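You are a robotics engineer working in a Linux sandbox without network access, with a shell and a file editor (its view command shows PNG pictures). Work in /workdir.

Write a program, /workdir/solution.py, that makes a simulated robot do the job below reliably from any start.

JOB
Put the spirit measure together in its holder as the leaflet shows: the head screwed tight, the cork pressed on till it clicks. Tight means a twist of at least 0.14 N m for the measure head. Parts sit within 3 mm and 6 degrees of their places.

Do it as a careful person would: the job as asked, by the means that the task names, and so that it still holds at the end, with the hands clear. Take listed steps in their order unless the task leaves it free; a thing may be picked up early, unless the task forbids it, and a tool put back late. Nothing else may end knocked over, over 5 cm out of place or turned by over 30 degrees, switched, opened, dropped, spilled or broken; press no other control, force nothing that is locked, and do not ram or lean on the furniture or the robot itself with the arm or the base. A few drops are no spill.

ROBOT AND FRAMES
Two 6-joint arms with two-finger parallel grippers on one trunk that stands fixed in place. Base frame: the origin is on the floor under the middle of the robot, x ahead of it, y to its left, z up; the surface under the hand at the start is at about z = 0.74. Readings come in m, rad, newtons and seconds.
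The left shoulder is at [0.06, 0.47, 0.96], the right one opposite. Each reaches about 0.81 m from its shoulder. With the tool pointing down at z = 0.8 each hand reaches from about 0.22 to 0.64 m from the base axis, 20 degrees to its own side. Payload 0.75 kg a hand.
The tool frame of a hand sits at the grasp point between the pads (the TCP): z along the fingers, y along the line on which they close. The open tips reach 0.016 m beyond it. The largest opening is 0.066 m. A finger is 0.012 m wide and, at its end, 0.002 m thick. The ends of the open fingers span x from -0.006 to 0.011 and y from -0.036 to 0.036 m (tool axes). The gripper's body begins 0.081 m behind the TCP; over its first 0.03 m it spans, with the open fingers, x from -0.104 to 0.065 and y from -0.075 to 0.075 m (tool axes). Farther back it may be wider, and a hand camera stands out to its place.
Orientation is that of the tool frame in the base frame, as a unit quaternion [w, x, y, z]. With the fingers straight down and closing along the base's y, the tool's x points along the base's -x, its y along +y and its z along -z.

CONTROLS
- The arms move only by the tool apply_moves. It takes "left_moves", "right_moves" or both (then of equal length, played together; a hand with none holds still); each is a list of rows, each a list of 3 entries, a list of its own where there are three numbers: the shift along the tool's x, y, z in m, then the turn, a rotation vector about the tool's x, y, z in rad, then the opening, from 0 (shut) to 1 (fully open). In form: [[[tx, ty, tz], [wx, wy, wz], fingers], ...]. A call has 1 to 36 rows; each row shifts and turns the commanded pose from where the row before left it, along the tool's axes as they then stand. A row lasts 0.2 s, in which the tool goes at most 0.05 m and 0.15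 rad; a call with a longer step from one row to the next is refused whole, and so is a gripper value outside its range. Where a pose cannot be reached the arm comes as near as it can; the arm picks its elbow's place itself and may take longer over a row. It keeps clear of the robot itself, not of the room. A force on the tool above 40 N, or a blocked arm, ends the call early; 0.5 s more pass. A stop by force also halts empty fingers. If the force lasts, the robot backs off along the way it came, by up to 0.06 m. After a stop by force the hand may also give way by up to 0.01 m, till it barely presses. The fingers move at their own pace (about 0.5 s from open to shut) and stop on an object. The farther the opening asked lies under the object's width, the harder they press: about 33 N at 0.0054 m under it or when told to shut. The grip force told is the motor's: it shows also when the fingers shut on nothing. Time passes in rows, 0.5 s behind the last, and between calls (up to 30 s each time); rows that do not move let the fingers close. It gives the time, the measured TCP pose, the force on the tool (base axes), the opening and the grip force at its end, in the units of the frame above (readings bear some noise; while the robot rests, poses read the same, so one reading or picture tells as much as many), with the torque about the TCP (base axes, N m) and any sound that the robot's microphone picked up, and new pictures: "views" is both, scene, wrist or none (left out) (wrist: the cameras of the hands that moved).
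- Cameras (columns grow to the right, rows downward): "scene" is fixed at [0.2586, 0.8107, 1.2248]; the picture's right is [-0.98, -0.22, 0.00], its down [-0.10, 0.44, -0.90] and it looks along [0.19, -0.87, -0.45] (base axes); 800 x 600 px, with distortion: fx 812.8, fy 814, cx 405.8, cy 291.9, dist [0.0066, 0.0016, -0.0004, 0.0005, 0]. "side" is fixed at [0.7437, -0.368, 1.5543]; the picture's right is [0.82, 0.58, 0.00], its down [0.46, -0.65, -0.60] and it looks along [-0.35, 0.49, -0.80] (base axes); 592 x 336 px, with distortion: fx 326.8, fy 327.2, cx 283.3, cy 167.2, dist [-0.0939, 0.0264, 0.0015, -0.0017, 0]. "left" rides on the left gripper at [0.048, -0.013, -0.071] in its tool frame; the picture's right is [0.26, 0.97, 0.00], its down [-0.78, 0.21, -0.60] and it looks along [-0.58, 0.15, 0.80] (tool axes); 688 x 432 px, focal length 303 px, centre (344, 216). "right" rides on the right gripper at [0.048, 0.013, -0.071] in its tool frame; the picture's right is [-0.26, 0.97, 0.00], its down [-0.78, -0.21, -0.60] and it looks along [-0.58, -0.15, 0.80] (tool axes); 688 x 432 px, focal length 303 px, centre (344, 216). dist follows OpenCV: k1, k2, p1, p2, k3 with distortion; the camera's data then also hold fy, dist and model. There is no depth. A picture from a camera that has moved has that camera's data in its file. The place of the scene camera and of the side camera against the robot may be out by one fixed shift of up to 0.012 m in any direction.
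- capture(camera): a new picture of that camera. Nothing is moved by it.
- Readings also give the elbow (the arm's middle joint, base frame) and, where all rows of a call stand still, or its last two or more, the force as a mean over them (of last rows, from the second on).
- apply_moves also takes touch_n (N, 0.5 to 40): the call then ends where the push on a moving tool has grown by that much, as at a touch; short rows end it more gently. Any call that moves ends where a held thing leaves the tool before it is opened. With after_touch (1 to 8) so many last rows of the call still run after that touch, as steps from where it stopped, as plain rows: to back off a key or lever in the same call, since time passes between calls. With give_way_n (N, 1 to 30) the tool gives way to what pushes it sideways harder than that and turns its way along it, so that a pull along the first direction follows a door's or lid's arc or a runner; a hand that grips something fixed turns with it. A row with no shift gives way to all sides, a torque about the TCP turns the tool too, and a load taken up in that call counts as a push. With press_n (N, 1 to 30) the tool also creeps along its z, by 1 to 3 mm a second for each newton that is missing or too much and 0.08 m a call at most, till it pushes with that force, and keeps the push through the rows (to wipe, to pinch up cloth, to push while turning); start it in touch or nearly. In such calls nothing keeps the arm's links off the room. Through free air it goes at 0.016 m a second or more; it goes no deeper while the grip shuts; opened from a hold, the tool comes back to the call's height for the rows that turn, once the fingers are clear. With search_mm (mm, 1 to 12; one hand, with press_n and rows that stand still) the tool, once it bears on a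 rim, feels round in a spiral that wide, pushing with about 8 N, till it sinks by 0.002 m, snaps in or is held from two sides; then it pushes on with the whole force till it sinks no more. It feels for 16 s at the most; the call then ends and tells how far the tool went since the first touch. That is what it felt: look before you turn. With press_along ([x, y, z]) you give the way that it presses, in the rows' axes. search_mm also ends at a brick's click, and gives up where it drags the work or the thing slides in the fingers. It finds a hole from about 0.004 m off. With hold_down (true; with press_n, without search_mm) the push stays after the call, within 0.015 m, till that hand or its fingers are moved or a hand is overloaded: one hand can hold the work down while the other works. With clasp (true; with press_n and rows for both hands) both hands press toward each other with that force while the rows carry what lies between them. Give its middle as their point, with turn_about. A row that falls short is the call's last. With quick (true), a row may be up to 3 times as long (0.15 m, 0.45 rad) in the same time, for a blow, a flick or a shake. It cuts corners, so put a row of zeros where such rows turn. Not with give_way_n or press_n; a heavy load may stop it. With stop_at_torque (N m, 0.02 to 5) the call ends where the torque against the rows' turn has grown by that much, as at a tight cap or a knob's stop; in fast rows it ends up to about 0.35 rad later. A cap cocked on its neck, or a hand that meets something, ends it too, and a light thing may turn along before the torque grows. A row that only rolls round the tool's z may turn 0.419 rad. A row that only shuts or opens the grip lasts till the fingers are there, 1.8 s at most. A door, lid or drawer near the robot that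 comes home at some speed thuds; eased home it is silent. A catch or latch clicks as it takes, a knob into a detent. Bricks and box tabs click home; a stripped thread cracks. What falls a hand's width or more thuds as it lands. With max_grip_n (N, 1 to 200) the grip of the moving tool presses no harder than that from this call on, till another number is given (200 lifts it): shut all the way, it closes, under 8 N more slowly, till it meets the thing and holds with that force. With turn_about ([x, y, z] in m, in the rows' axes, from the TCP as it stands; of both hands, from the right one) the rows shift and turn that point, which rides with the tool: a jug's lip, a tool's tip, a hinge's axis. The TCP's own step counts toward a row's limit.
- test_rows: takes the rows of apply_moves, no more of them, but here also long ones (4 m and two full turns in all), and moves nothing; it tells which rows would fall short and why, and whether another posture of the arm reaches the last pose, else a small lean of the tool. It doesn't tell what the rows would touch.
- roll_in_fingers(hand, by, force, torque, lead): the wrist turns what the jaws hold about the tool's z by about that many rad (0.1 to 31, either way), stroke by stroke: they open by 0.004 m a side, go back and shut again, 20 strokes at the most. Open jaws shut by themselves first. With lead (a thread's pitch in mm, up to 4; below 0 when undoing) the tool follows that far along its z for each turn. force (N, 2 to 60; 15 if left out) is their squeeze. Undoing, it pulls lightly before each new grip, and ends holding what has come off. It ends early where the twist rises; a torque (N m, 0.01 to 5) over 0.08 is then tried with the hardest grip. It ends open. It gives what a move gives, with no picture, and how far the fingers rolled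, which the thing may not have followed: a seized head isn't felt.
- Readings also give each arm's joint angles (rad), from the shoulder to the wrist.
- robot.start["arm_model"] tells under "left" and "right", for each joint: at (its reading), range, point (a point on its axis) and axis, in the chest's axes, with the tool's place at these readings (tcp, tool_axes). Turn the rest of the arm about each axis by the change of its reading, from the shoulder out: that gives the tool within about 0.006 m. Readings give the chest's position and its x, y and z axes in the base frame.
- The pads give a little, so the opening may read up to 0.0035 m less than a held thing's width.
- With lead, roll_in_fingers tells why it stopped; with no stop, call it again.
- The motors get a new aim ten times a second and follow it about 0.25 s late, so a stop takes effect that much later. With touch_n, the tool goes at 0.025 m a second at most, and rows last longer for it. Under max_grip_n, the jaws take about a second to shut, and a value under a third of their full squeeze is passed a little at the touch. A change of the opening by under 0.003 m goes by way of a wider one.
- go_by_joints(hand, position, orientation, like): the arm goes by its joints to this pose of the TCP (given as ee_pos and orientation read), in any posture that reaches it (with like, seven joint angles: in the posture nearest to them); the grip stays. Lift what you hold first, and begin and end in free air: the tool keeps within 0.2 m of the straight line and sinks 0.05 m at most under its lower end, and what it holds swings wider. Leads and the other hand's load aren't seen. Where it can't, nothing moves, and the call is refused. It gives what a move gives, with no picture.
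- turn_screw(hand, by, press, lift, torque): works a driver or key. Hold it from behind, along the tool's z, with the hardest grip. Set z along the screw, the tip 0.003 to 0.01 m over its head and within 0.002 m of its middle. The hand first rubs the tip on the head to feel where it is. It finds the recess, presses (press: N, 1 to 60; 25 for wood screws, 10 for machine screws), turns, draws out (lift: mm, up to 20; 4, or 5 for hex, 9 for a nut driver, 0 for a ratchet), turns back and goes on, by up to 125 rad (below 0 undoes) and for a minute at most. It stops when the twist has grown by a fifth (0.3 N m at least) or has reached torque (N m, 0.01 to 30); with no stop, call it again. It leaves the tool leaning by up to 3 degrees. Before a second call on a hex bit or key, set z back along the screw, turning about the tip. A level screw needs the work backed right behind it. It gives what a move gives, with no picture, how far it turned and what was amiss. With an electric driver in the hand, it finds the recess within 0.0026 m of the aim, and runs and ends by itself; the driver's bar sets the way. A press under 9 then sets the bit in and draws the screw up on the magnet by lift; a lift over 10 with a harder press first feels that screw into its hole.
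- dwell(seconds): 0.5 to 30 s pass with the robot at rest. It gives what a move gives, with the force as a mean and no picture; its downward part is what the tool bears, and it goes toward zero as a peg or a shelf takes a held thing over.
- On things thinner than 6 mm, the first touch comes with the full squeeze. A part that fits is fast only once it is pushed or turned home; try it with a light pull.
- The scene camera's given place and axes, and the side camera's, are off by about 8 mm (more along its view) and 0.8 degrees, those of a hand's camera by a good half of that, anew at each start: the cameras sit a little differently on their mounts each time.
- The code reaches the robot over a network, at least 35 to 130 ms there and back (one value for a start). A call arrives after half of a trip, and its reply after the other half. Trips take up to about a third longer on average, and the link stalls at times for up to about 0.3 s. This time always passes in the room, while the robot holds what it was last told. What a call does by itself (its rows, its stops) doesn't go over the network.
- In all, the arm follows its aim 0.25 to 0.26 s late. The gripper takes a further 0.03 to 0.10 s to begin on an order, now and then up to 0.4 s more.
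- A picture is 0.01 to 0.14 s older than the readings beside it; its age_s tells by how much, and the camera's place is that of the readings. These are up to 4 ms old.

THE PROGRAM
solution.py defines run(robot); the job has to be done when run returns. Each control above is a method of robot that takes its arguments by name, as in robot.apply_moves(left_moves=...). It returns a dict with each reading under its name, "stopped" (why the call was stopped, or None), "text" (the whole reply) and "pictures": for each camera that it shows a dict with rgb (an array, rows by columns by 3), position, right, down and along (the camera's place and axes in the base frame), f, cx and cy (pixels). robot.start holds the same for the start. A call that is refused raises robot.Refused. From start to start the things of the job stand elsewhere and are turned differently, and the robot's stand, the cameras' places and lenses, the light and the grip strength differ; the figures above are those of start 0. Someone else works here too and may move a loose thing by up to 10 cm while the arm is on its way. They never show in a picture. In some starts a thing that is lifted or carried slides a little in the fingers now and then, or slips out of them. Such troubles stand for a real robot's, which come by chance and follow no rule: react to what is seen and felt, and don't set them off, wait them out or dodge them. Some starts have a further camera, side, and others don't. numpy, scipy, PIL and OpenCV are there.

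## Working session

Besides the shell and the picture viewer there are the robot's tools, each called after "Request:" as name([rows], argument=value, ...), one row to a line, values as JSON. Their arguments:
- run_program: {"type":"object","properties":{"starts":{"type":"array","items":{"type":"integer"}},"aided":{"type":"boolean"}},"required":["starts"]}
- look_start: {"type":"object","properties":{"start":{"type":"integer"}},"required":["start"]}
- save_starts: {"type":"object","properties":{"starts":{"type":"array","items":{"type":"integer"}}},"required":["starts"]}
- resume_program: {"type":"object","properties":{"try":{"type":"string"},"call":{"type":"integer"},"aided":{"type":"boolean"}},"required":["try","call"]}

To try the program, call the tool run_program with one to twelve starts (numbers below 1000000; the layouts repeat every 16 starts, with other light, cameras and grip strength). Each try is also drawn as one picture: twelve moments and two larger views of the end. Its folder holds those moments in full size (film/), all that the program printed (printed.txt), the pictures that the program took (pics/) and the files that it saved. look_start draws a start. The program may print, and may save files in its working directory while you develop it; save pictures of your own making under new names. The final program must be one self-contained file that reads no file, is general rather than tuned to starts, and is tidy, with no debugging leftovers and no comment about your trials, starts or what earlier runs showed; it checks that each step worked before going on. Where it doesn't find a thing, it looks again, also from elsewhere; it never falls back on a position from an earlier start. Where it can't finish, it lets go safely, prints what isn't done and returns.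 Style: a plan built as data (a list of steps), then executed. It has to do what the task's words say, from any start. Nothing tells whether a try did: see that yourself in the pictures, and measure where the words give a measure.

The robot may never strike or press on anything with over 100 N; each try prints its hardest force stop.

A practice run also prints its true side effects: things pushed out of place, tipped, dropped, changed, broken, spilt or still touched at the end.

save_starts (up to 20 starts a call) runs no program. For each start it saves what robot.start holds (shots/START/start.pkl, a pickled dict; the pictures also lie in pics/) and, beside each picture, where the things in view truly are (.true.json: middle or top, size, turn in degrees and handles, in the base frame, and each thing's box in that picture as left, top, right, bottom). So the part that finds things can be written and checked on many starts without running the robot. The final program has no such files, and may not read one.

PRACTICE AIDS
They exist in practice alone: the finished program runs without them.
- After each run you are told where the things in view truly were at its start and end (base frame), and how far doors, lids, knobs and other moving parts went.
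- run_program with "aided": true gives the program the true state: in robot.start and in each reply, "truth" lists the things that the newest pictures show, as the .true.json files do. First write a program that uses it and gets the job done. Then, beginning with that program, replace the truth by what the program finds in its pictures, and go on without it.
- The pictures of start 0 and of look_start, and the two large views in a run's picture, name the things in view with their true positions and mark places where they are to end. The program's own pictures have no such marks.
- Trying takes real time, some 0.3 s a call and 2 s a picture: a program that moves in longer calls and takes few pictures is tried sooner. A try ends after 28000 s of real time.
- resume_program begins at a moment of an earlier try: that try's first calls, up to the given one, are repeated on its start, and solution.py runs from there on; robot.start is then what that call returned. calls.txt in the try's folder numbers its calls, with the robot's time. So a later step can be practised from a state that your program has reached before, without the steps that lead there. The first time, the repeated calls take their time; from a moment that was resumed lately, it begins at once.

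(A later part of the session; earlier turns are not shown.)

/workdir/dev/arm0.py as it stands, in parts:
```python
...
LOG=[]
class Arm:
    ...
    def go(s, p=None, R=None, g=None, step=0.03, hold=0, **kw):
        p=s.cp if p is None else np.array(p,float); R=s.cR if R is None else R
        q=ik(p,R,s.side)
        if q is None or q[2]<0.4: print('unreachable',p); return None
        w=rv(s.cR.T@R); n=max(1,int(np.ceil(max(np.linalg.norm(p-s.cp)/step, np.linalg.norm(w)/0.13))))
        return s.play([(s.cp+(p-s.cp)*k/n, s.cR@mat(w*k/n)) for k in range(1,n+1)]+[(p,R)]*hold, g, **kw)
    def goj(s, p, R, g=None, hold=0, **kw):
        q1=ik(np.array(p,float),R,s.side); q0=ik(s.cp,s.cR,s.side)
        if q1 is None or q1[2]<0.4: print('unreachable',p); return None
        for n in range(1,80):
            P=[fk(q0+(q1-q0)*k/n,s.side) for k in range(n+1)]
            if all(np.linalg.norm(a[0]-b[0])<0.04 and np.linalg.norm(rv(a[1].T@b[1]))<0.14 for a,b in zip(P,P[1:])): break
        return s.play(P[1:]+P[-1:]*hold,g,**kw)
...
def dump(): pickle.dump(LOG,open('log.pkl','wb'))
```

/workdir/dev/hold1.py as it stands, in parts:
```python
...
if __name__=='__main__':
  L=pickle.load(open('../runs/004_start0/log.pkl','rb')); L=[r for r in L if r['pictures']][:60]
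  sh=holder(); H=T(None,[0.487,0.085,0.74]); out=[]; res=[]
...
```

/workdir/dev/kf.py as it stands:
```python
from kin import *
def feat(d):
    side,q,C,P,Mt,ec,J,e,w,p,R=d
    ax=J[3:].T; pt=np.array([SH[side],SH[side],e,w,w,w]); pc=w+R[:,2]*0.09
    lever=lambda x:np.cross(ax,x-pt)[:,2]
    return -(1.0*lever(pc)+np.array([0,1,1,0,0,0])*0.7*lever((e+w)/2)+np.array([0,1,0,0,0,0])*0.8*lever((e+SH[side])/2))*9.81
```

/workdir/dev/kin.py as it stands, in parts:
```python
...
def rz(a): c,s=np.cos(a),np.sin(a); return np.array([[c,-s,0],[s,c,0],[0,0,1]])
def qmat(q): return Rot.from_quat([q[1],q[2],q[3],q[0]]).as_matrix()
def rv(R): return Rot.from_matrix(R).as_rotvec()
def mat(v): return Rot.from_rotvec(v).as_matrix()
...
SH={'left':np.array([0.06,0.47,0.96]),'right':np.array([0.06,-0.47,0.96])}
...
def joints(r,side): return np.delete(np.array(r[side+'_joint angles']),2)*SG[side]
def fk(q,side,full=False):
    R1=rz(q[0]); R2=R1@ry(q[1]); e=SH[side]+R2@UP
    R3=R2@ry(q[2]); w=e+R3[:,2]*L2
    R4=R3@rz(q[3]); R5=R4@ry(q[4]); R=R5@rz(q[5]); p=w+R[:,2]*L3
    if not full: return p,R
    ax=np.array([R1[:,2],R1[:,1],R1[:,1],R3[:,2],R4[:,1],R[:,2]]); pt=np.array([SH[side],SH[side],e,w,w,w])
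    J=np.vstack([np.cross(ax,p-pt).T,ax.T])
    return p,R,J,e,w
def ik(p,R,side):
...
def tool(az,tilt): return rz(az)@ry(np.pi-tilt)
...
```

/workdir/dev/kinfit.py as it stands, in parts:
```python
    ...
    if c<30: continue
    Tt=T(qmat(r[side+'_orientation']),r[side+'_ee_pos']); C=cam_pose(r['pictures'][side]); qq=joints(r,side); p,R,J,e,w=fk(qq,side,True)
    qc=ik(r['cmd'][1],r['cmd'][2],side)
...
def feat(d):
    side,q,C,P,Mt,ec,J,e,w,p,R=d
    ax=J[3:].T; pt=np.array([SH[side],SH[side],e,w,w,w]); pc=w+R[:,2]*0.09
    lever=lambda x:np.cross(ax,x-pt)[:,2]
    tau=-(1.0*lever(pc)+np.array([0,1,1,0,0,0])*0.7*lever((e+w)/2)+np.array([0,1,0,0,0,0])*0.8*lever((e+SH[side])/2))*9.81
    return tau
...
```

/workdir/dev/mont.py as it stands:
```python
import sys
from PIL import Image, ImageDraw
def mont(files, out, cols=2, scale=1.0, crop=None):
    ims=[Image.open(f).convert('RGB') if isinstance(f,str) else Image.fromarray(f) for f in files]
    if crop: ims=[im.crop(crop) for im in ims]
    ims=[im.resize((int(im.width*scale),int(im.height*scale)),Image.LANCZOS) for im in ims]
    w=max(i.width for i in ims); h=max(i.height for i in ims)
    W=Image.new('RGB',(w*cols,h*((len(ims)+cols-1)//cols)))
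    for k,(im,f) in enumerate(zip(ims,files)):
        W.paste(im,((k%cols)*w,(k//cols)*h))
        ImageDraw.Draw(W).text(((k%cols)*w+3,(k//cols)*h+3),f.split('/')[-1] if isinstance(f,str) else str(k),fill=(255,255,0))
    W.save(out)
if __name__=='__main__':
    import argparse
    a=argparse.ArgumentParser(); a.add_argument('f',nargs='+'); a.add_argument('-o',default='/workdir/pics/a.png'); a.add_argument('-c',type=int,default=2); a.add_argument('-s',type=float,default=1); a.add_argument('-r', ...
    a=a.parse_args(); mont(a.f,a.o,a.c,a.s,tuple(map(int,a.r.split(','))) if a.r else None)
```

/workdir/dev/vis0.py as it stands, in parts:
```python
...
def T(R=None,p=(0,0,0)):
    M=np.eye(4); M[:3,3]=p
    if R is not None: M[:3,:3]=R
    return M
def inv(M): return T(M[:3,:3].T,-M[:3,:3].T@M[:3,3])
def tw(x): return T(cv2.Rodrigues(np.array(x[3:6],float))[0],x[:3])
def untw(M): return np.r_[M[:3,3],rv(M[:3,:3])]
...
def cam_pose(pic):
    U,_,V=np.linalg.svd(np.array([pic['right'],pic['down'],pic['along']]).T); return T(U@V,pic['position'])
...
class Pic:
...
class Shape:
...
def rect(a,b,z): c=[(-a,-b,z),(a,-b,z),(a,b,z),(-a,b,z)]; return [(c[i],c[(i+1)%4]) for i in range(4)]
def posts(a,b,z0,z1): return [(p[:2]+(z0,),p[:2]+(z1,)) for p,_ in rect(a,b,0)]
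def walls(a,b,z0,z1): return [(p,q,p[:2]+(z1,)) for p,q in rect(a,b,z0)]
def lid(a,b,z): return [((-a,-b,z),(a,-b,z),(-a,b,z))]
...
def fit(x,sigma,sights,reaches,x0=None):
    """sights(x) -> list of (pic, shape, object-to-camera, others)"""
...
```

View /workdir/pics/a.png

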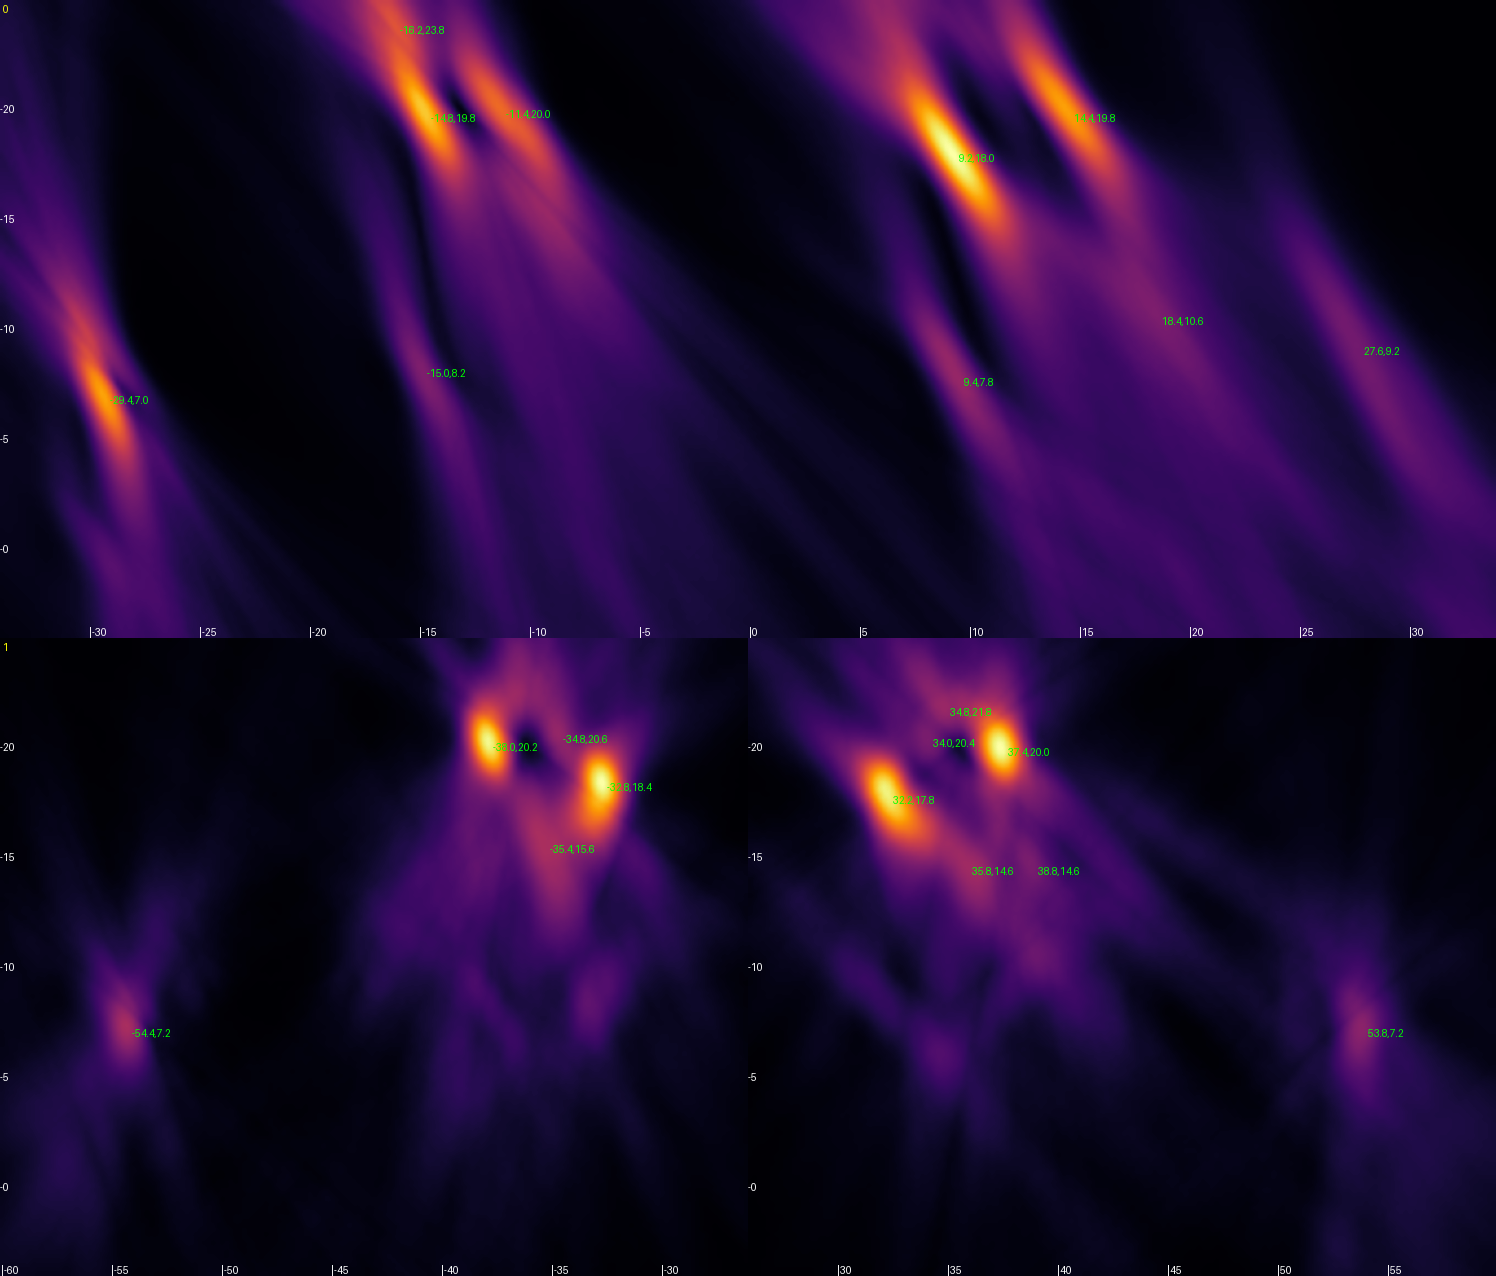

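```bash
cd /workdir/dev; cat > fric.py <<'EOF'
from kin import *
import pickle, kf, sys
L=pickle.load(open('../runs/004_start0/log.pkl','rb')); prev={}
rows={'left':[],'right':[]}
for r in L:
    s,cp,cR=r['cmd']; qm=ik(np.array(r[s+'_ee_pos']),qmat(r[s+'_orientation']),s); qc=ik(cp,cR,s)
    if qm is None: continue
    tau=kf.feat((s,qm,0,0,0,0)+(lambda p,R,J,e,w:(J,e,w,p,R))(*fk(qm,s,True)))
    if s in prev: rows[s].append((qc-qm,qm-prev[s],tau,qm))
    prev[s]=qm
for s in rows:
    E,D,Tq,Q=[np.array(a) for a in zip(*rows[s])]
    for j in range(6):
        ok=abs(D[:,j])>0.03; sg=np.sign(D[ok,j]); t=Tq[ok,j]
        A=np.c_[sg*0+1,sg]; c=np.linalg.lstsq(A,E[ok,j]*1e3,rcond=None)[0]; r=E[ok,j]*1e3-A@c
        A2=np.c_[sg*0+1,sg,t,sg*abs(t)]; c2=np.linalg.lstsq(A2,E[ok,j]*1e3,rcond=None)[0]; r2=E[ok,j]*1e3-A2@c2
        print(s,j,ok.sum(),'tau',np.round([t.min(),t.max()],1),np.round(c,1),'rms',r.std().round(1),'|',np.round(c2,2),'rms',r2.std().round(1))
    for j in (1,2):
        o=np.argsort(D[:,j]); print(j,[(round(D[i,j],2),round(E[i,j]*1e3),round(Tq[i,j],1)) for i in o][::2].__repr__().replace('np.float64',''))
EOF
python3 fric.py
```

```text
left 0 28 tau [0. 0.] [-0.3  2.9] rms 2.0 | [-0.25  2.85  0.    0.  ] rms 2.0
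left 1 31 tau [3.  9.5] [-8.7 16.5] rms 4.4 | [14.39 12.8  -3.16  0.87] rms 2.0
left 2 30 tau [3.  4.3] [0.5 7.8] rms 4.5 | [ 43.05 -38.04 -10.6   11.53] rms 4.0
left 3 30 tau [-0.3  0.5] [0.5 1.9] rms 3.8 | [  0.23   3.45 -16.2  -21.3 ] rms 3.5
left 4 30 tau [-0.2  0.4] [-3.2  4.2] rms 4.3 | [-5.32  5.36 14.08 -5.28] rms 3.7
left 5 33 tau [-0.  0.] [-2.4  4.1] rms 3.6 | [-2.37  4.07 -0.    0.  ] rms 3.6
1 [((-0.9), -12, (3.0)), ((-0.49), -20, (6.3)), ((-0.28), -28, (7.3)), ((-0.25), -24, (6.7)), ((-0.2), -37, (8.9)), ((-0.15), -23, (6.6)), ((-0.12), -33, (7.6)), ((-0.06), -25, (6.0)), ((0.02), 8, (6.8)), ((0.1), 6, (8.7)), ((0.11), 7, (8.7)), ((0.15), 8, (8.3)), ((0.23), 7, (8.6)), ((0.27), 8, (8.1)), ((0.38), 6, (8.9)), ((0.42), 6, (8.6)), ((0.71), 10, (7.4))]
2 [((-1.12), -2, (3.9)), ((-0.84), -10, (4.1)), ((-0.72), -1, (3.9)), ((-0.61), -6, (3.9)), ((-0.53), -6, (4.0)), ((-0.35), -20, (4.3)), ((-0.27), -8, (4.0)), ((-0.11), -6, (3.8)), ((-0.01), 7, (4.0)), ((0.0), 13, (4.0)), ((0.26), 12, (4.1)), ((0.32), 11, (3.3)), ((0.39), 14, (3.0)), ((0.58), 3, (3.8)), ((0.74), 4, (3.6)), ((0.89), 3, (3.7)), ((1.01), 14, (4.0))]
right 0 28 tau [-0. -0.] [0.2 2.4] rms 1.8 | [0.17 2.36 0.   0.  ] rms 1.8
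right 1 29 tau [ 3.8 10.2] [-9.9 19.2] rms 5.2 | [18.66 11.12 -3.18  1.08] rms 2.7
right 2 31 tau [3.4 4.3] [1.6 3.9] rms 6.6 | [-31.33  64.3    7.64 -14.62] rms 6.5
right 3 30 tau [-0.4  0.5] [-2.4  2.7] rms 6.6 | [-1.76  4.85  6.86 -7.24] rms 6.3
right 4 32 tau [-0.1  0.6] [-0.6  3. ] rms 5.7 | [  0.38   6.47  -3.73 -11.69] rms 5.5
right 5 31 tau [-0.  0.] [2.5 4.1] rms 7.1 | [2.53 4.13 0.   0.  ] rms 7.1
1 [((-0.74), -9, (3.8)), ((-0.24), -26, (7.4)), ((-0.21), -25, (7.7)), ((-0.19), -31, (9.4)), ((-0.17), -32, (9.0)), ((-0.14), -30, (9.2)), ((-0.13), -34, (8.6)), ((-0.1), -29, (8.8)), ((-0.05), -30, (9.0)), ((-0.02), -26, (9.8)), ((-0.0), -21, (8.7)), ((0.1), 15, (9.7)), ((0.17), 6, (9.9)), ((0.31), 5, (10.1)), ((0.36), 11, (10.2)), ((0.53), 8, (10.1))]
2 [((-0.96), 8, (4.3)), ((-0.82), 2, (4.3)), ((-0.74), -4, (4.2)), ((-0.55), -11, (4.1)), ((-0.49), 12, (4.1)), ((-0.14), -14, (4.1)), ((0.01), 4, (4.0)), ((0.07), -10, (4.2)), ((0.15), 5, (3.8)), ((0.22), 7, (4.2)), ((0.24), 13, (4.1)), ((0.41), 9, (4.1)), ((0.43), 0, (4.0)), ((0.46), 3, (4.2)), ((0.48), 11, (4.1)), ((0.68), 6, (3.6))]
```

```bash
cd /workdir/dev; cat > regauge.py <<'EOF'
from vis0 import *
import pickle
from scipy.optimize import least_squares
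res=pickle.load(open('hold1.pkl','rb')); poses,H=pickle.load(open('hold2.pkl','rb'))
def holder():
    return Shape(lines=rect(28.7,53.7,7.6)+rect(14.5,37.5,20)+rect(14.5,37.5,8)+posts(14.5,37.5,8,20)+rect(9.5,32.5,18)+rect(9.5,32.5,8),
      faces=lid(28.7,53.7,7.6)+walls(14.5,37.5,8,20)+walls(11.5,34.5,8,20)+walls(9.5,32.5,8,18))
def readq(r,side):
    q=joints(r,side); p0=np.array(r[side+'_ee_pos']); R0=qmat(r[side+'_orientation']); e0=np.array(r[side+'_elbow'])
    p,R,J,e,w=fk(q,side,True); Je=np.zeros((3,6)); Je[:,:2]=np.cross(J[3:,:2].T,e-SH[side]).T
    A=np.vstack([np.eye(6)/5e-4,J[:3]/7e-5,J[3:]/8e-4,Je/2e-4]); b=np.r_[np.zeros(6),(p0-p)/7e-5,rv(R0@R.T)/8e-4,(e0-e)/2e-4]
    return q+np.linalg.lstsq(A,b,rcond=None)[0]
def cam0(r,side,y):
    q=readq(r,side); p0,R0=fk(q,side); p1,R1=fk(q+y[:6],side); return T(R1,p1)@inv(T(R0,p0))@cam_pose(r['pictures'][side])@tw(y[6:12])
if __name__=='__main__':
    pics=[]
    for (side,r,m,M,q),P in zip(res,poses):
        pic=Pic(r['pictures'][side]); pic.free=1-m.astype(np.float32); pic.pose=P; pics.append(pic)
    sh=holder(); x,C,q=fit(np.zeros(6),[.02]*3+[.1]*3,lambda x:[(p,sh,inv(p.pose)@H@tw(x),()) for p in pics],[4,3,2,2,2]); H=H@tw(x); print(x,np.mean(q))
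    for s in ('left','right'):
        Mt=np.array([untw(inv(T(*fk(readq(r,s),s)[::-1]))@cam_pose(r['pictures'][s])) for side,r,*_ in res if side==s]); print(s,Mt.mean(0),Mt.std(0)*1e3)
    def f(x):
        out=[]
        for (side,r,*_),P in zip(res,poses):
            A=cam0(r,side,x[4:16] if side=='left' else x[16:28]); B=inv(H)@P; B[:3,3]*=1+x[3]; B=T(rz(x[2]),[x[0],x[1],0.74])@B
            out.append(np.r_[(B[:3,3]-A[:3,3])*1e3,np.degrees(rv(B[:3,:3]@A[:3,:3].T))*5])
        return np.r_[np.ravel(out),x[4:]/np.tile([.05]*6+[.006]*3+[.01]*3,2)*0.5]
    F=least_squares(f,np.r_[0.487,0.08,np.zeros(26)],loss='soft_l1'); x=F.x; print(np.sqrt((F.fun[:360].reshape(-1,6)**2).mean(0))/[1,1,1,5,5,5],x[:4])
    for y in (x[4:16],x[16:]): print(np.degrees(y[:6]),y[6:9]*1e3,np.degrees(y[9:]))
    pickle.dump({'left':x[4:16],'right':x[16:],'H':x[:3]},open('cal0.pkl','wb'))
EOF
python3 regauge.py
cat > ../solution.py <<'EOF'
import sys; sys.path.insert(0,'/workdir/dev')
from arm0 import *
from regauge import readq
CAL=pickle.load(open('/workdir/dev/cal0.pkl','rb'))
class Arm2(Arm):
    def __init__(s,robot,side):
        super().__init__(robot,side,True); s.off=CAL[side][:6]; s.edge=np.array([[-3,-27,-9,-3,-6,-4],[3,7,9,3,4,4]])*1e-3
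    def settle(s,p,R,n=3,g=None,views=None,verbose=True):
        qt=ik(np.array(p,float),R,s.side)
        if qt is None or qt[2]<0.5: print('unreach',p); return
        qt=qt-s.off; errs=[]
        for k in range(n):
            q=readq(s.r,s.side); d=qt-q; e=ik(s.cp,s.cR,s.side)-q; mv=abs(d)>np.array([.3,.3,.5,1,1,2])*1e-3; up=(d>0).astype(int)
            lead=np.where(mv,s.edge[up,range(6)],e)
            s.goj(*fk(qt+lead,s.side),g=g,hold=1,**({'views':views} if views and k==n-1 else {}))
            q2=readq(s.r,s.side); e2=ik(s.cp,s.cR,s.side)-q2
            if k>0 or abs(d).max()<0.05: s.edge[up[mv],np.where(mv)[0]]=e2[mv]
            LOG[-1]['ctl']=(qt,q,q2,e2,lead)
            errs.append(np.round((fk(q2,s.side)[0]-fk(qt,s.side)[0])*1e3,1))
        if verbose: print(s.side,*errs,np.round((q2-qt)*1e3,1))
def run(robot):
    L=Arm2(robot,'left'); R=Arm2(robot,'right'); rng=np.random.default_rng(1)
    R.goj([0.45,-0.42,0.9],tool(0.3,-0.35)); L.goj([0.40,0.48,0.9],tool(-0.4,-0.35))
    for A in (L,R):
        for g in (1,0.75,0.5,0.25,0.1,0,1): A.go(g=g,hold=4,views='wrist'); LOG[-1]['tag']='fingers'
    R.goj([0.33,-0.3,1.0],tool(0.55,0.2)); L.goj([0.35,0.35,1.0],tool(-0.4,0.2))
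    jobs=[(L,'body',(0.409,0.341),[(0.2,.3,.86,.02),(-.3,.6,.84,.03),(-.8,.7,.82,.04),(0.3,.85,.80,.05),(-.3,.95,.785,.05),(0.7,.95,.785,.04),(-0.3,0.1,.85,0.0),(-0.3,0.4,.835,0.0)]),
      (L,'head',(0.389,0.236),[(0.4,.3,.87,.02),(0.1,.6,.80,.04),(0.3,.9,.78,.04),(0.4,.95,.785,.03),(0.2,.5,.79,.01)]),
      (L,'chamber',(0.614,0.22),[(-.4,.35,.80,.02),(-.1,.6,.785,.03),(-.7,.9,.78,.04),(-.3,.95,.785,.03),(-.3,.5,.77,.0)]),
      (L,'spring',(0.558,0.085),[(-.7,.5,.78,.02),(-.9,.6,.765,.0),(-1.1,.9,.775,.01),(-.9,.8,.77,.0)]),
      (R,'cork',(0.536,-.01),[(.75,.6,.79,.02),(.9,.6,.765,.0),(1.1,.9,.775,.01),(.8,.8,.77,.0)]),
      (R,'plunger',(0.582,-.217),[(.45,.3,.80,.02),(.2,.6,.775,.0),(.8,.9,.775,.01),(.5,.8,.775,.0),(.5,.95,.785,.02)]),
      (R,'seal',(0.395,-.237),[(.6,.1,.80,.02),(.3,.5,.785,.01),(.9,.8,.785,.03),(1.4,.9,.785,.03),(0.1,.95,.785,.03)])]
    last=L
    for A,name,c,V in jobs:
        if A is not last: last.goj([0.35,0.35,1.0],tool(-0.4,0.2))
        last=A
        for az,tilt,z,back in V:
            p=np.r_[c,z]-back*np.array([np.cos(az),np.sin(az),0]); Rm=tool(az,tilt); hi=np.r_[p[:2],0.9]
            qs=[ik(x,Rm,A.side) for x in (p,hi)]
            if any(q is None or q[2]<0.5 for q in qs) or qs[0][4]*qs[1][4]<0 or min(abs(q[4]) for q in qs)<0.12: print('skip',name,az,tilt); continue
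            A.goj(hi,Rm); A.go(p+[0,0,0.025]); A.settle(p,Rm,views='wrist'); LOG[-1]['tag']=name; A.go(hi)
    dump()
EOF
```

```text
[-0.0003 -0.0004  0.0001 -0.0023 -0.0075 -0.0016] 0.7742243202526333
left [ 0.0486 -0.0131 -0.0706 -0.5448 -0.4171  1.2625] [0.2501 0.2675 0.2292 0.6592 0.4609 0.5273]
right [ 0.0478  0.0137 -0.0697 -0.4506 -0.5816  1.7587] [0.423  0.3506 0.2695 0.3948 0.52   0.5715]
[0.6878 0.6628 1.4881 0.126  0.1545 0.0864] [0.4823 0.0784 0.002  0.0024]
[ 0.4521  0.03   -0.0643 -1.9536 -1.6557 -0.7159] [ 0.4788  0.8572 -8.8283] [ 0.0144 -0.1867 -0.1402]
[-0.8482 -0.1355 -0.3358  2.0648  0.2251 -3.4156] [ 2.936   5.2423 -1.1256] [0.3256 1.2909 0.3025]
```

Request:
run_program(starts=[0])

```text
start 0: the program crashed; ended at 0 s after 0 calls; force stops 0; side effects: none; picture: runs/005_start0/film.png
truly, at the start (base frame, m): measure body middle [0.409, 0.341, 0.787], turned -67.0 degrees; measure spring middle [0.558, 0.085, 0.751], turned 25.0 degrees; brass plunger middle [0.582, -0.217, 0.763], turned -53.0 degrees; red seal middle [0.395, -0.237, 0.76], turned -103.0 degrees; clear chamber middle [0.614, 0.22, 0.758], turned -66.0 degrees; measure head middle [0.389, 0.236, 0.765], turned 154.0 degrees; tapered cork middle [0.536, -0.01, 0.752], turned 179.0 degrees; draining board middle [0.409, -0.177, 0.751], turned -103.0 degrees
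truly, at the end (base frame, m): measure body middle [0.409, 0.341, 0.787], turned -67.0 degrees; measure spring middle [0.558, 0.085, 0.751], turned 25.0 degrees; brass plunger middle [0.582, -0.217, 0.763], turned -53.0 degrees; red seal middle [0.395, -0.237, 0.76], turned -103.0 degrees; clear chamber middle [0.614, 0.22, 0.758], turned -66.0 degrees; measure head middle [0.389, 0.236, 0.765], turned 154.0 degrees; tapered cork middle [0.536, -0.01, 0.752], turned 179.0 degrees; draining board middle [0.409, -0.177, 0.751], turned -103.0 degrees
Traceback (most recent call last):
  File "solution.py", line 3, in <module>
    from regauge import readq
  File "/workdir/dev/regauge.py", line 4, in <module>
    res=pickle.load(open('hold1.pkl','rb')); poses,H=pickle.load(open('hold2.pkl','rb'))
                    ~~~~^^^^^^^^^^^^^^^^^^
FileNotFoundError: [Errno 2] No such file or directory: 'hold1.pkl'
```

```bash
cd /workdir/dev; sed -i "s#^res=pickle.load(open('hold1.pkl','rb')); poses,H=pickle.load(open('hold2.pkl','rb'))##; s#^    pics=\[\]#    pics=[]; res=pickle.load(open('hold1.pkl','rb')); poses,H=pickle.load(open('hold2.pkl','rb'))#" regauge.py
cat > kinfit2.py <<'EOF'
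from regauge import *
import kf
res=pickle.load(open('hold1.pkl','rb')); poses,H=pickle.load(open('hold2.pkl','rb')); H=H@tw([-0.0003,-0.0004,0.0001,-0.0023,-0.0075,-0.0016])
D=[]
for (side,r,*_),P in zip(res,poses):
    q=readq(r,side); p,R,J,e,w=fk(q,side,True); D.append((side,q,inv(T(R,p))@cam_pose(r['pictures'][side]),inv(H)@P,kf.feat((side,q,0,0,0,0,J,e,w,p,R)),ik(r['cmd'][1],r['cmd'][2],side)-q))
Mt={s:tw(np.mean([untw(d[2]) for d in D if d[0]==s],0)) for s in ('left','right')}
def f(x,use):
    out=[]
    for side,q,M,B,tau,ec in D:
        y=x[6:36] if side=='left' else x[36:66]
        p,R=fk(q+y[:6]+use['sag']*y[12:18]*tau+use['lash']*y[24:30]*np.tanh(ec/.004),side); A=T(R,p)@(Mt[side] if use['mean'] else M)@tw(y[6:12])
        A=T(None,SH[side])@tw(y[18:24]*use['base'])@T(None,-SH[side])@A
        B=B.copy(); B[:3,3]*=1+x[3]; B=T(mat(np.r_[x[4:6]*use['tilt'],x[2]]),[x[0],x[1],0.74])@B
        out.append(np.r_[(B[:3,3]-A[:3,3])*1e3,np.degrees(rv(B[:3,:3]@A[:3,:3].T))*5])
    return np.r_[np.ravel(out),x[4:6]/.05*.5,x[6:]/np.tile([.05]*6+[.006]*3+[.01]*3+[.01]*6+[.005]*3+[.02]*3+[.01]*6,2)*0.5]
for u in ('','mean','sag','tilt','base','sag tilt','sag lash'):
    use={k:k in u for k in ('sag','tilt','base','lash','mean')}
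    F=least_squares(f,np.r_[0.487,0.08,np.zeros(64)],args=(use,),max_nfev=5); x=F.x; print('==',u,np.sqrt((F.fun[:360].reshape(-1,6)**2).mean(0))/[1,1,1,5,5,5],x[:6])
    for y in (x[6:36],x[36:]): print('   ',np.degrees(y[:6]).round(2),(y[6:9]*1e3).round(1),np.degrees(y[9:12]).round(2),'sag',(y[12:18]*1e3).round(1) if use['sag'] else '',(y[18:24]*1e3).round(1) if use['base'] else '',(y[24:]*1e3).round(1) if use['lash'] else '')
EOF
time python3 kinfit2.py
```

```text
==  [0.6846 0.6784 1.4252 0.1368 0.1567 0.0861] [ 0.4832  0.0787  0.0029 -0.001   0.      0.    ]
    [ 0.54  0.1  -0.16 -1.95 -1.64 -0.69] [ 0.5  0.8 -8. ] [ 0.02 -0.2  -0.14] sag   
    [-0.89 -0.   -0.48  2.05  0.2  -3.58] [ 2.9  5.8 -0.4] [0.39 1.27 0.42] sag   
== mean [0.6985 0.6523 1.4337 0.1357 0.1481 0.0871] [ 0.4832  0.0778  0.001  -0.0009  0.     -0.    ]
    [ 0.43  0.16 -0.18 -1.94 -1.65 -0.65] [ 0.7  1.4 -7.8] [ 0.   -0.19 -0.18] sag   
    [-0.85  0.03 -0.5   2.07  0.17 -3.72] [ 2.4  5.9 -1.1] [0.37 1.05 0.58] sag   
== sag [0.6728 0.6599 1.3978 0.1359 0.1593 0.0828] [ 0.4825  0.0784  0.0023  0.0018  0.     -0.    ]
    [ 0.48 -0.24  0.26 -1.95 -1.64 -0.72] [ 0.5  0.7 -8.7] [ 0.05 -0.19 -0.14] sag [ 0.   0.7 -1.8 -2.   2.   0. ]  
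    [-0.86 -1.08  0.58  2.06  0.17 -3.55] [ 2.8  4.9 -0.8] [0.44 1.22 0.4 ] sag [-0.   1.7 -4.1 -2.4  3.4  0. ]  
== tilt [0.3249 0.2895 0.4335 0.052  0.0745 0.0357] [ 0.4891  0.0781  0.0004 -0.0008  0.0001 -0.0216]
    [ 0.45 -0.08 -0.34 -1.4  -1.86 -0.58] [ 1.4 -2.9 -5.5] [-0.43  0.07 -0.02] sag   
    [-0.93 -0.16 -0.62  1.47  0.07 -3.84] [2.1 2.1 1.4] [-0.04  0.75  0.31] sag   
== base [0.2109 0.1734 0.3082 0.0273 0.0417 0.024 ] [ 0.4821  0.0779 -0.0019 -0.0009  0.      0.    ]
    [ 0.14 -0.03 -0.35 -1.45 -1.77 -0.76] [ 0.8 -1.  -6.5] [-0.3   0.11  0.06] sag  [-0.1  2.2  5.2 -2.5 17.6  0.4] 
    [-0.61 -0.28 -0.7   1.34  0.11 -3.61] [3.3 3.1 1.1] [-0.13  0.48  0.15] sag  [ 0.1 -2.2  8.2 -0.1 27.4 -1.7] 
== sag tilt [0.3196 0.2656 0.4103 0.0557 0.0703 0.0277] [ 0.489   0.0776 -0.0002 -0.0001 -0.0002 -0.0218]
    [ 0.4  -0.07 -0.05 -1.41 -1.85 -0.57] [ 1.4 -2.8 -5.4] [-0.48  0.07 -0.03] sag [-0.  -0.  -1.5  3.4  3.2 -0. ]  
    [-0.94 -0.43 -0.34  1.46  0.05 -3.82] [2.2 2.  1.4] [-0.12  0.74  0.32] sag [ 0.   0.3 -0.5  4.4  2.6  0. ]  
== sag lash [0.6565 0.6518 1.3812 0.1339 0.1527 0.0883] [0.4825 0.0784 0.0023 0.0018 0.     0.    ]
    [ 0.47 -0.17  0.41 -1.96 -1.61 -0.73] [ 0.5  0.6 -8.7] [ 0.03 -0.18 -0.14] sag [-0.   0.5 -2.6 -0.2  2.7  0. ]  [-0.4  0.3 -0.4 -0.5  0.9 -1.4]
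    [-0.85 -1.11  0.34  2.06  0.17 -3.54] [ 2.8  5.  -1. ] [0.43 1.22 0.4 ] sag [ 0.   1.8 -3.2 -1.8  3.4 -0. ]  [-0.5 -0.3  0.3 -0.3  0.5 -1. ]
real	0m16.696s
user	0m19.592s
sys	0m0.126s
```

```bash
cd /workdir/dev; sed -i "s/^for u in (.*/for u in ('base',):/" kinfit2.py; cat >> kinfit2.py <<'EOF'
pickle.dump({'left':x[6:36],'right':x[36:],'H':x[:3],'Mt':Mt},open('cal0.pkl','wb'))
EOF
python3 kinfit2.py; cd ..; python3 - <<'EOF'
s=open('solution.py').read()
s=s.replace("from regauge import readq","from regauge import *")
s=s.replace("qt=ik(np.array(p,float),R,s.side)\n","M=inv(T(None,SH[s.side])@tw(CAL[s.side][18:24])@T(None,-SH[s.side]))@T(R,p); qt=ik(M[:3,3],M[:3,:3],s.side)\n")
open('solution.py','w').write(s)
EOF
```

```text
== base [0.2109 0.1734 0.3082 0.0273 0.0417 0.024 ] [ 0.4821  0.0779 -0.0019 -0.0009  0.      0.    ]
    [ 0.14 -0.03 -0.35 -1.45 -1.77 -0.76] [ 0.8 -1.  -6.5] [-0.3   0.11  0.06] sag  [-0.1  2.2  5.2 -2.5 17.6  0.4] 
    [-0.61 -0.28 -0.7   1.34  0.11 -3.61] [3.3 3.1 1.1] [-0.13  0.48  0.15] sag  [ 0.1 -2.2  8.2 -0.1 27.4 -1.7] 
```

Request:
run_program(starts=[0])

```text
start 0: the program ran to its end; ended at 289 s after 184 calls; force stops 7, the hardest at 56 N; side effects: none; picture: runs/006_start0/film.png
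truly, at the start (base frame, m): measure body middle [0.409, 0.341, 0.787], turned -67.0 degrees; measure spring middle [0.558, 0.085, 0.751], turned 25.0 degrees; brass plunger middle [0.582, -0.217, 0.763], turned -53.0 degrees; red seal middle [0.395, -0.237, 0.76], turned -103.0 degrees; clear chamber middle [0.614, 0.22, 0.758], turned -66.0 degrees; measure head middle [0.389, 0.236, 0.765], turned 154.0 degrees; tapered cork middle [0.536, -0.01, 0.752], turned 179.0 degrees; draining board middle [0.409, -0.177, 0.751], turned -103.0 degrees
truly, at the end (base frame, m): measure body middle [0.257, 0.561, 0.787], turned -97.0 degrees; measure spring middle [0.558, 0.085, 0.751], turned 25.0 degrees; brass plunger middle [0.582, -0.217, 0.763], turned -53.0 degrees; red seal middle [0.395, -0.237, 0.76], turned -103.0 degrees; clear chamber middle [0.614, 0.22, 0.758], turned -66.0 degrees; measure head middle [0.389, 0.236, 0.765], turned 154.0 degrees; tapered cork middle [0.536, -0.01, 0.752], turned 179.0 degrees; draining board middle [0.409, -0.177, 0.751], turned -103.0 degrees
1.2] rot [ 0.4 -0.1  0.2] F [-3.2 -0.6  2.9] w 0.0655 None ['hardest press of base, trunk or arm so far: 48 N', 'stops so far: 8, the hardest at 52 N']
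right [-2.5  1.1 -2.6] [-1.3  1.9  0.7] [ 0.7 -1.3 -1.3] [-2.5  4.2 -0.6  6.2 -0.4 -5.2]
right t 280.2 cmd [ 0.3764 -0.2605  0.9   ] err mm [ -6.  -1. -11.] rot [0.2 1.8 0.3] F [ 0.6  0.6 -2.9] w 0.0655 None ['hardest press of base, trunk or arm so far: 48 N', 'stops so far: 8, the hardest at 52 N']
skip seal 1.4 0.9
right t 282.6 cmd [ 0.3651 -0.24    0.9   ] err mm [-2.  -2.9 -0.8] rot [0.5 0.1 0.1] F [-1.6 -3.3  1.8] w 0.0655 None ['hardest press of base, trunk or arm so far: 48 N', 'stops so far: 8, the hardest at 52 N']
right t 283.8 cmd [ 0.3651 -0.24    0.81  ] err mm [-2.2 -2.   0.8] rot [ 0.6  0.1 -0.1] F [-1.5 -1.9  2.7] w 0.0655 None ['hardest press of base, trunk or arm so far: 48 N', 'stops so far: 8, the hardest at 52 N']
right t 284.9 cmd [ 0.364  -0.2303  0.7815] err mm [-1.9 -2.9 -0.9] rot [0.3 0.1 0.1] F [-1.2 -2.8  4.1] w 0.0655 None ['hardest press of base, trunk or arm so far: 48 N', 'stops so far: 8, the hardest at 52 N']
right t 285.9 cmd [ 0.37   -0.2294  0.7934] err mm [ -5.2  -4.7 -11.4] rot [-1.1  1.1  0.3] F [-1.2  0.  -4.8] w 0.0655 None ['hardest press of base, trunk or arm so far: 48 N', 'stops so far: 8, the hardest at 52 N']
right t 287.4 cmd [ 0.0747 -0.2822  1.0548] err mm [ 262.9   63.  -292.3] rot [   4.6 -175.7  -33.2] F [ 1.  -0.6  2.3] w 0.0655 stopped in row 5 (right hand): the force on the tool passed its limit at 56 N (the readings are from after the stop); the commanded pose is now the measured one ["right hand out of reach, approached as far as the arm can: row 5 (row 5: the arm would meet the robot's body; short by 0.004 m and 0.017 rad)", 'hardest press of base, trunk or arm so far: 48 N', 'stops so far: 9, the hardest at 56 N', 'stopped in row 5 (right hand): the force on the tool passed its limit at 56 N (the readings are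 from after the stop); the commanded pose is now the measured one']
right [-1.9  2.2 -1.7] [ 0.6  1.4 -0.3] [-26.5  16.2 -19.8] [  -45.    -78.4   -18.7 -3147.6  1355.9  3066.2]
right t 288.7 cmd [ 0.3651 -0.24    0.9   ] err mm [ -85.    10.8 -114.5] rot [   4.2 -175.6  -31.3] F [ 1.7  2.9 -4.8] w 0.0655 None ["right hand out of reach, approached as far as the arm can: row 3 (row 3: the arm would meet the robot's body; short by 0.018 m and 0.0 rad)", 'hardest press of base, trunk or arm so far: 48 N', 'stops so far: 9, the hardest at 56 N']
```

```bash
cd /workdir/runs/006_start0; grep -E "^(left|right) \[|^skip|^unreach" printed.txt | cut -c1-150; grep -E "stopped in|out of reach" printed.txt | cut -c1-260 | head -8; python3 - <<'EOF'
import pickle,sys
sys.path.insert(0,'/workdir/dev')
from mont import mont
L=pickle.load(open('log.pkl','rb'))
P=[(r.get('tag'),r['pictures'][r['cmd'][0]]['rgb'][::-1,::-1][150:,170:520].copy()) for r in L if r['pictures'] and r.get('tag')!='fingers']
print([p[0] for p in P]); mont([p[1] for p in P],'/workdir/pics/a.png',6,0.8)
EOF
```

```text
left [-0.   0.6  0.5] [ 0.9 -1.   1.4] [ 0.6 -0.5 -0. ] [ 0.6 -0.8  2.2  1.6 -8.4 -4.4]
skip body -0.3 0.6
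skip body -0.8 0.7
skip body 0.3 0.85
left [20.6 -3.5 56.7] [20.1 -3.1 56.9] [-4.1 -1.3  2.3] [-12.   -9.6  13.6  -4.8  -6.2  -7.8]
left [-0.3 78.4 69.7] [-0.6 78.4 69.5] [-17.2  83.1  54.5] [  705.1  -533.    627.8 -1300.5 -1691.3  2847.4]
left [ 162.8 -365.4  208.7] [ 163.  -365.   208.6] [ -58.4 -434.2  186.5] [ -781.2   780.4  -762.8  -206.  -2439.8 -1240.9]
left [ 101.1 -371.9   73.6] [ 101.1 -372.    73.4] [ 111.8 -356.2   61.8] [ -666.9  1083.7 -1307.6 -1060.3 -1683.7 -1481.2]
left [ -91.3 -353.1   74.4] [ -91.1 -352.9   74.3] [ -99.5 -354.7   84.1] [ -718.6   989.6 -1224.7 -1635.6 -2494.1   144.3]
left [-143.9 -340.5  238.3] [-144.2 -340.5  238.6] [-144.9 -344.3  245.5] [ -633.5   882.8 -1694.6 -2277.2 -2390.5  1193.2]
left [-533.  -283.4  163. ] [-533.9 -283.8  163.1] [-529.2 -298.2  142.2] [ -701.8   183.4  -370.5  -967.1 -2233.1  1183. ]
left [-548.4 -296.8  135.2] [-548.5 -297.5  134.7] [-509.2 -256.   223.4] [ -687.6   157.   -292.4  -936.7 -2852.1  1135. ]
left [-350.  -323.6   77.3] [-349.8 -322.6   76.8] [-446.1 -356.7   79.2] [ -933.3   180.3  -636.1 -4073.7  -941.   3159. ]
unreachable [0.3974 0.6167 0.7517]
unreachable [0.3974 0.6167 0.7517]
left [-672.3 -100.   563.3] [-672.3 -100.   563.3] [-491.  -450.9  172.3] [-1059.5   -27.1   167.8 -3106.9   -58.1  1968.1]
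unreachable [0.5956 0.2278 0.9   ]
left [-405.5 -267.   622.6] [-74.8  76.1 736.6] [-255.3  245.7  654.1] [  613.4  -486.3  -472.9 -3732.4  1771.3  2296.3]
skip chamber -0.7 0.9
left [-111.3  364.3  236.6] [ 69.  175.1 307. ] [107.1 143.7 305.9] [  638.4   478.7 -1554.3 -1334.8  1844.7  -416.7]
unreachable [0.5853 0.2289 0.9   ]
left [-513.7   84.2  159.6] [-313.4   30.8   61.8] [-335.7   41.6   52.6] [  338.3  -149.    864.2 -1324.1   969.1   652.1]
unreachable [0.614 0.22  0.9  ]
left [-333.8  385.   126.8] [-333.8  385.3  126.8] [-334.   385.7  127. ] [1031.8   31.5  802.3 -238.7 1679.9  913.4]
unreachable [0.5427 0.0979 0.9   ]
unreachable [0.0855 0.401  1.3644]
left [-313.2  375.3  110.5] [-319.   379.4  117.8] [-319.   379.4  117.8] [ 955.7   32.   757.5  -37.6 1735.6  227.6]
unreachable [0.558 0.085 0.9  ]
skip spring -1.1 0.9
unreachable [0.007  0.3898 1.3715]
unreachable [0.007  0.3898 1.3715]
left [-364.   395.6  163.2] [-364.   395.6  163.2] [-364.1  392.3  169.5] [1019.2 -142.7  837.5  934.1 1933.1 -630.8]
right [-4.3  1.2 -3. ] [-3.2  3.  -0.8] [ 0.6 -0.3 -0.5] [ -2.5   0.8   0.8  10.6  -3.9 -13.6]
right [-1.7  1.6 -2.9] [ 0.7 -2.6 -4.3] [-2.1 -1.2 -5.9] [ 0.4  7.4  2.7  3.3  0.2 -2.6]
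right [-0.7  0.2 -4.6] [-2.5 -0.3 -4.6] [1.1 0.6 2.3] [ -0.1  -1.9  -5.3 -20.2   0.1  13.6]
right [-3.9  0.3 -4.7] [-1.4  0.2  1.5] [ 0.1  0.4 -2. ] [ -0.2   5.7  -4.4  14.5  -0.6 -17.4]
right [ 1.9 -2.3  0.2] [-2.2  0.7 -0.2] [ 2.  -2.5  0.8] [  1.1  -0.1  -2.1 -28.4   1.1  32.5]
right [-1.6  0.9  0.9] [-1.1  1.1  1.1] [-1.7  0.1 -1.7] [ 1.   0.6  5.  -0.9 -3.3  0.9]
skip plunger 0.8 0.9
skip plunger 0.5 0.8
skip plunger 0.5 0.95
right [-0.1  0.6 -1. ] [2.8 0.3 4.9] [ 0.6 -0.  -0.9] [ -2.8   0.4   4.5   5.1 -12.5  -6.8]
right [0.7 2.3 3.3] [0.1 2.2 2.8] [ 1.1  0.5 -0.4] [-1.2  3.6 -5.1 10.6 -0.3 -8.5]
right [-2.5  1.1 -2.6] [-1.3  1.9  0.7] [ 0.7 -1.3 -1.3] [-2.5  4.2 -0.6  6.2 -0.4 -5.2]
skip seal 1.4 0.9
right [-1.9  2.2 -1.7] [ 0.6  1.4 -0.3] [-26.5  16.2 -19.8] [  -45.    -78.4   -18.7 -3147.6  1355.9  3066.2]
left t 45.3 cmd [0.3554 0.3485 0.7761] err mm [22.2 -0.7 59.5] rot [-6.7 -5.7  4.8] F [ 2.8 -2.  -1.7] w 0.0661 stopped in row 2 (left hand): the force on the tool passed its limit at 46 N (the readings are from after the stop); the commanded pose is now the m
left t 50.1 cmd [0.3612 0.3558 0.9   ] err mm [ 2.6 14.8 43.7] rot [-5.6 -4.6  5.1] F [ 0.1  0.6 -3.8] w 0.0661 None ["left hand out of reach, approached as far as the arm can: row 7 (row 7: the arm can't take that pose from this posture; short by 0.007 m and 
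left t 50.9 cmd [0.3784 0.3152 0.9   ] err mm [-14.   55.2  44.7] rot [  0.2   2.8 -58.9] F [ 0.   0.9 -3.5] w 0.0661 None ["left hand out of reach, approached as far as the arm can: row 1 (row 1: the arm can't take that pose from this posture; short by 0.012 
left t 51.7 cmd [0.3784 0.3152 0.81  ] err mm [-13.1  54.  136.5] rot [  0.2   2.2 -59.3] F [-1.5 -0.6  1.3] w 0.0661 None ["left hand out of reach, approached as far as the arm can: row 1 (row 1: the arm can't take that pose from this posture; short by 0.02 m
left t 55.8 cmd [0.0564 0.0895 0.8769] err mm [310.2 309.8 -32. ] rot [-142.7   61.8  -61.2] F [-0.8  0.   2.7] w 0.0658 stopped in row 4 (left hand): the force on the tool passed its limit at 52 N (the readings are from after the stop); the commanded pose is 
left t 62.8 cmd [0.409 0.341 0.9  ] err mm [ 138.1 -449.7  130.5] rot [-110.6  -50.6   26.1] F [-8.2 10.5  3.7] w 0.0661 None ['left hand out of reach, approached as far as the arm can: row 15 (row 15: joint 2 at its end (1 is at the shoulder); short by 0.005 
left t 63.7 cmd [0.409 0.341 0.875] err mm [ 138.3 -449.8  157.5] rot [-110.9  -50.8   26.1] F [-8.4 11.1  3.1] w 0.0661 None ['left hand out of reach, approached as far as the arm can: row 1 (row 1: joint 2 at its end (1 is at the shoulder); short by 0.024 m 
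left t 65.1 cmd [0.54   0.3914 1.1714] err mm [  26.9 -412.1 -114.3] rot [-56.2  -8.8 -61.9] F [-1.9  2.5  1.5] w 0.0661 None ['left hand out of reach, approached as far as the arm can: row 4 (row 4: joint 2 at its end (1 is at the shoulder); short by 0.007 m 
['body', 'body', 'body', 'body', 'body', 'head', 'head', 'head', 'head', 'head', 'chamber', 'chamber', 'chamber', 'chamber', 'spring', 'spring', 'cork', 'cork', 'cork', 'cork', 'plunger', 'plunger', 'seal', 'seal', 'seal', 'seal']
```

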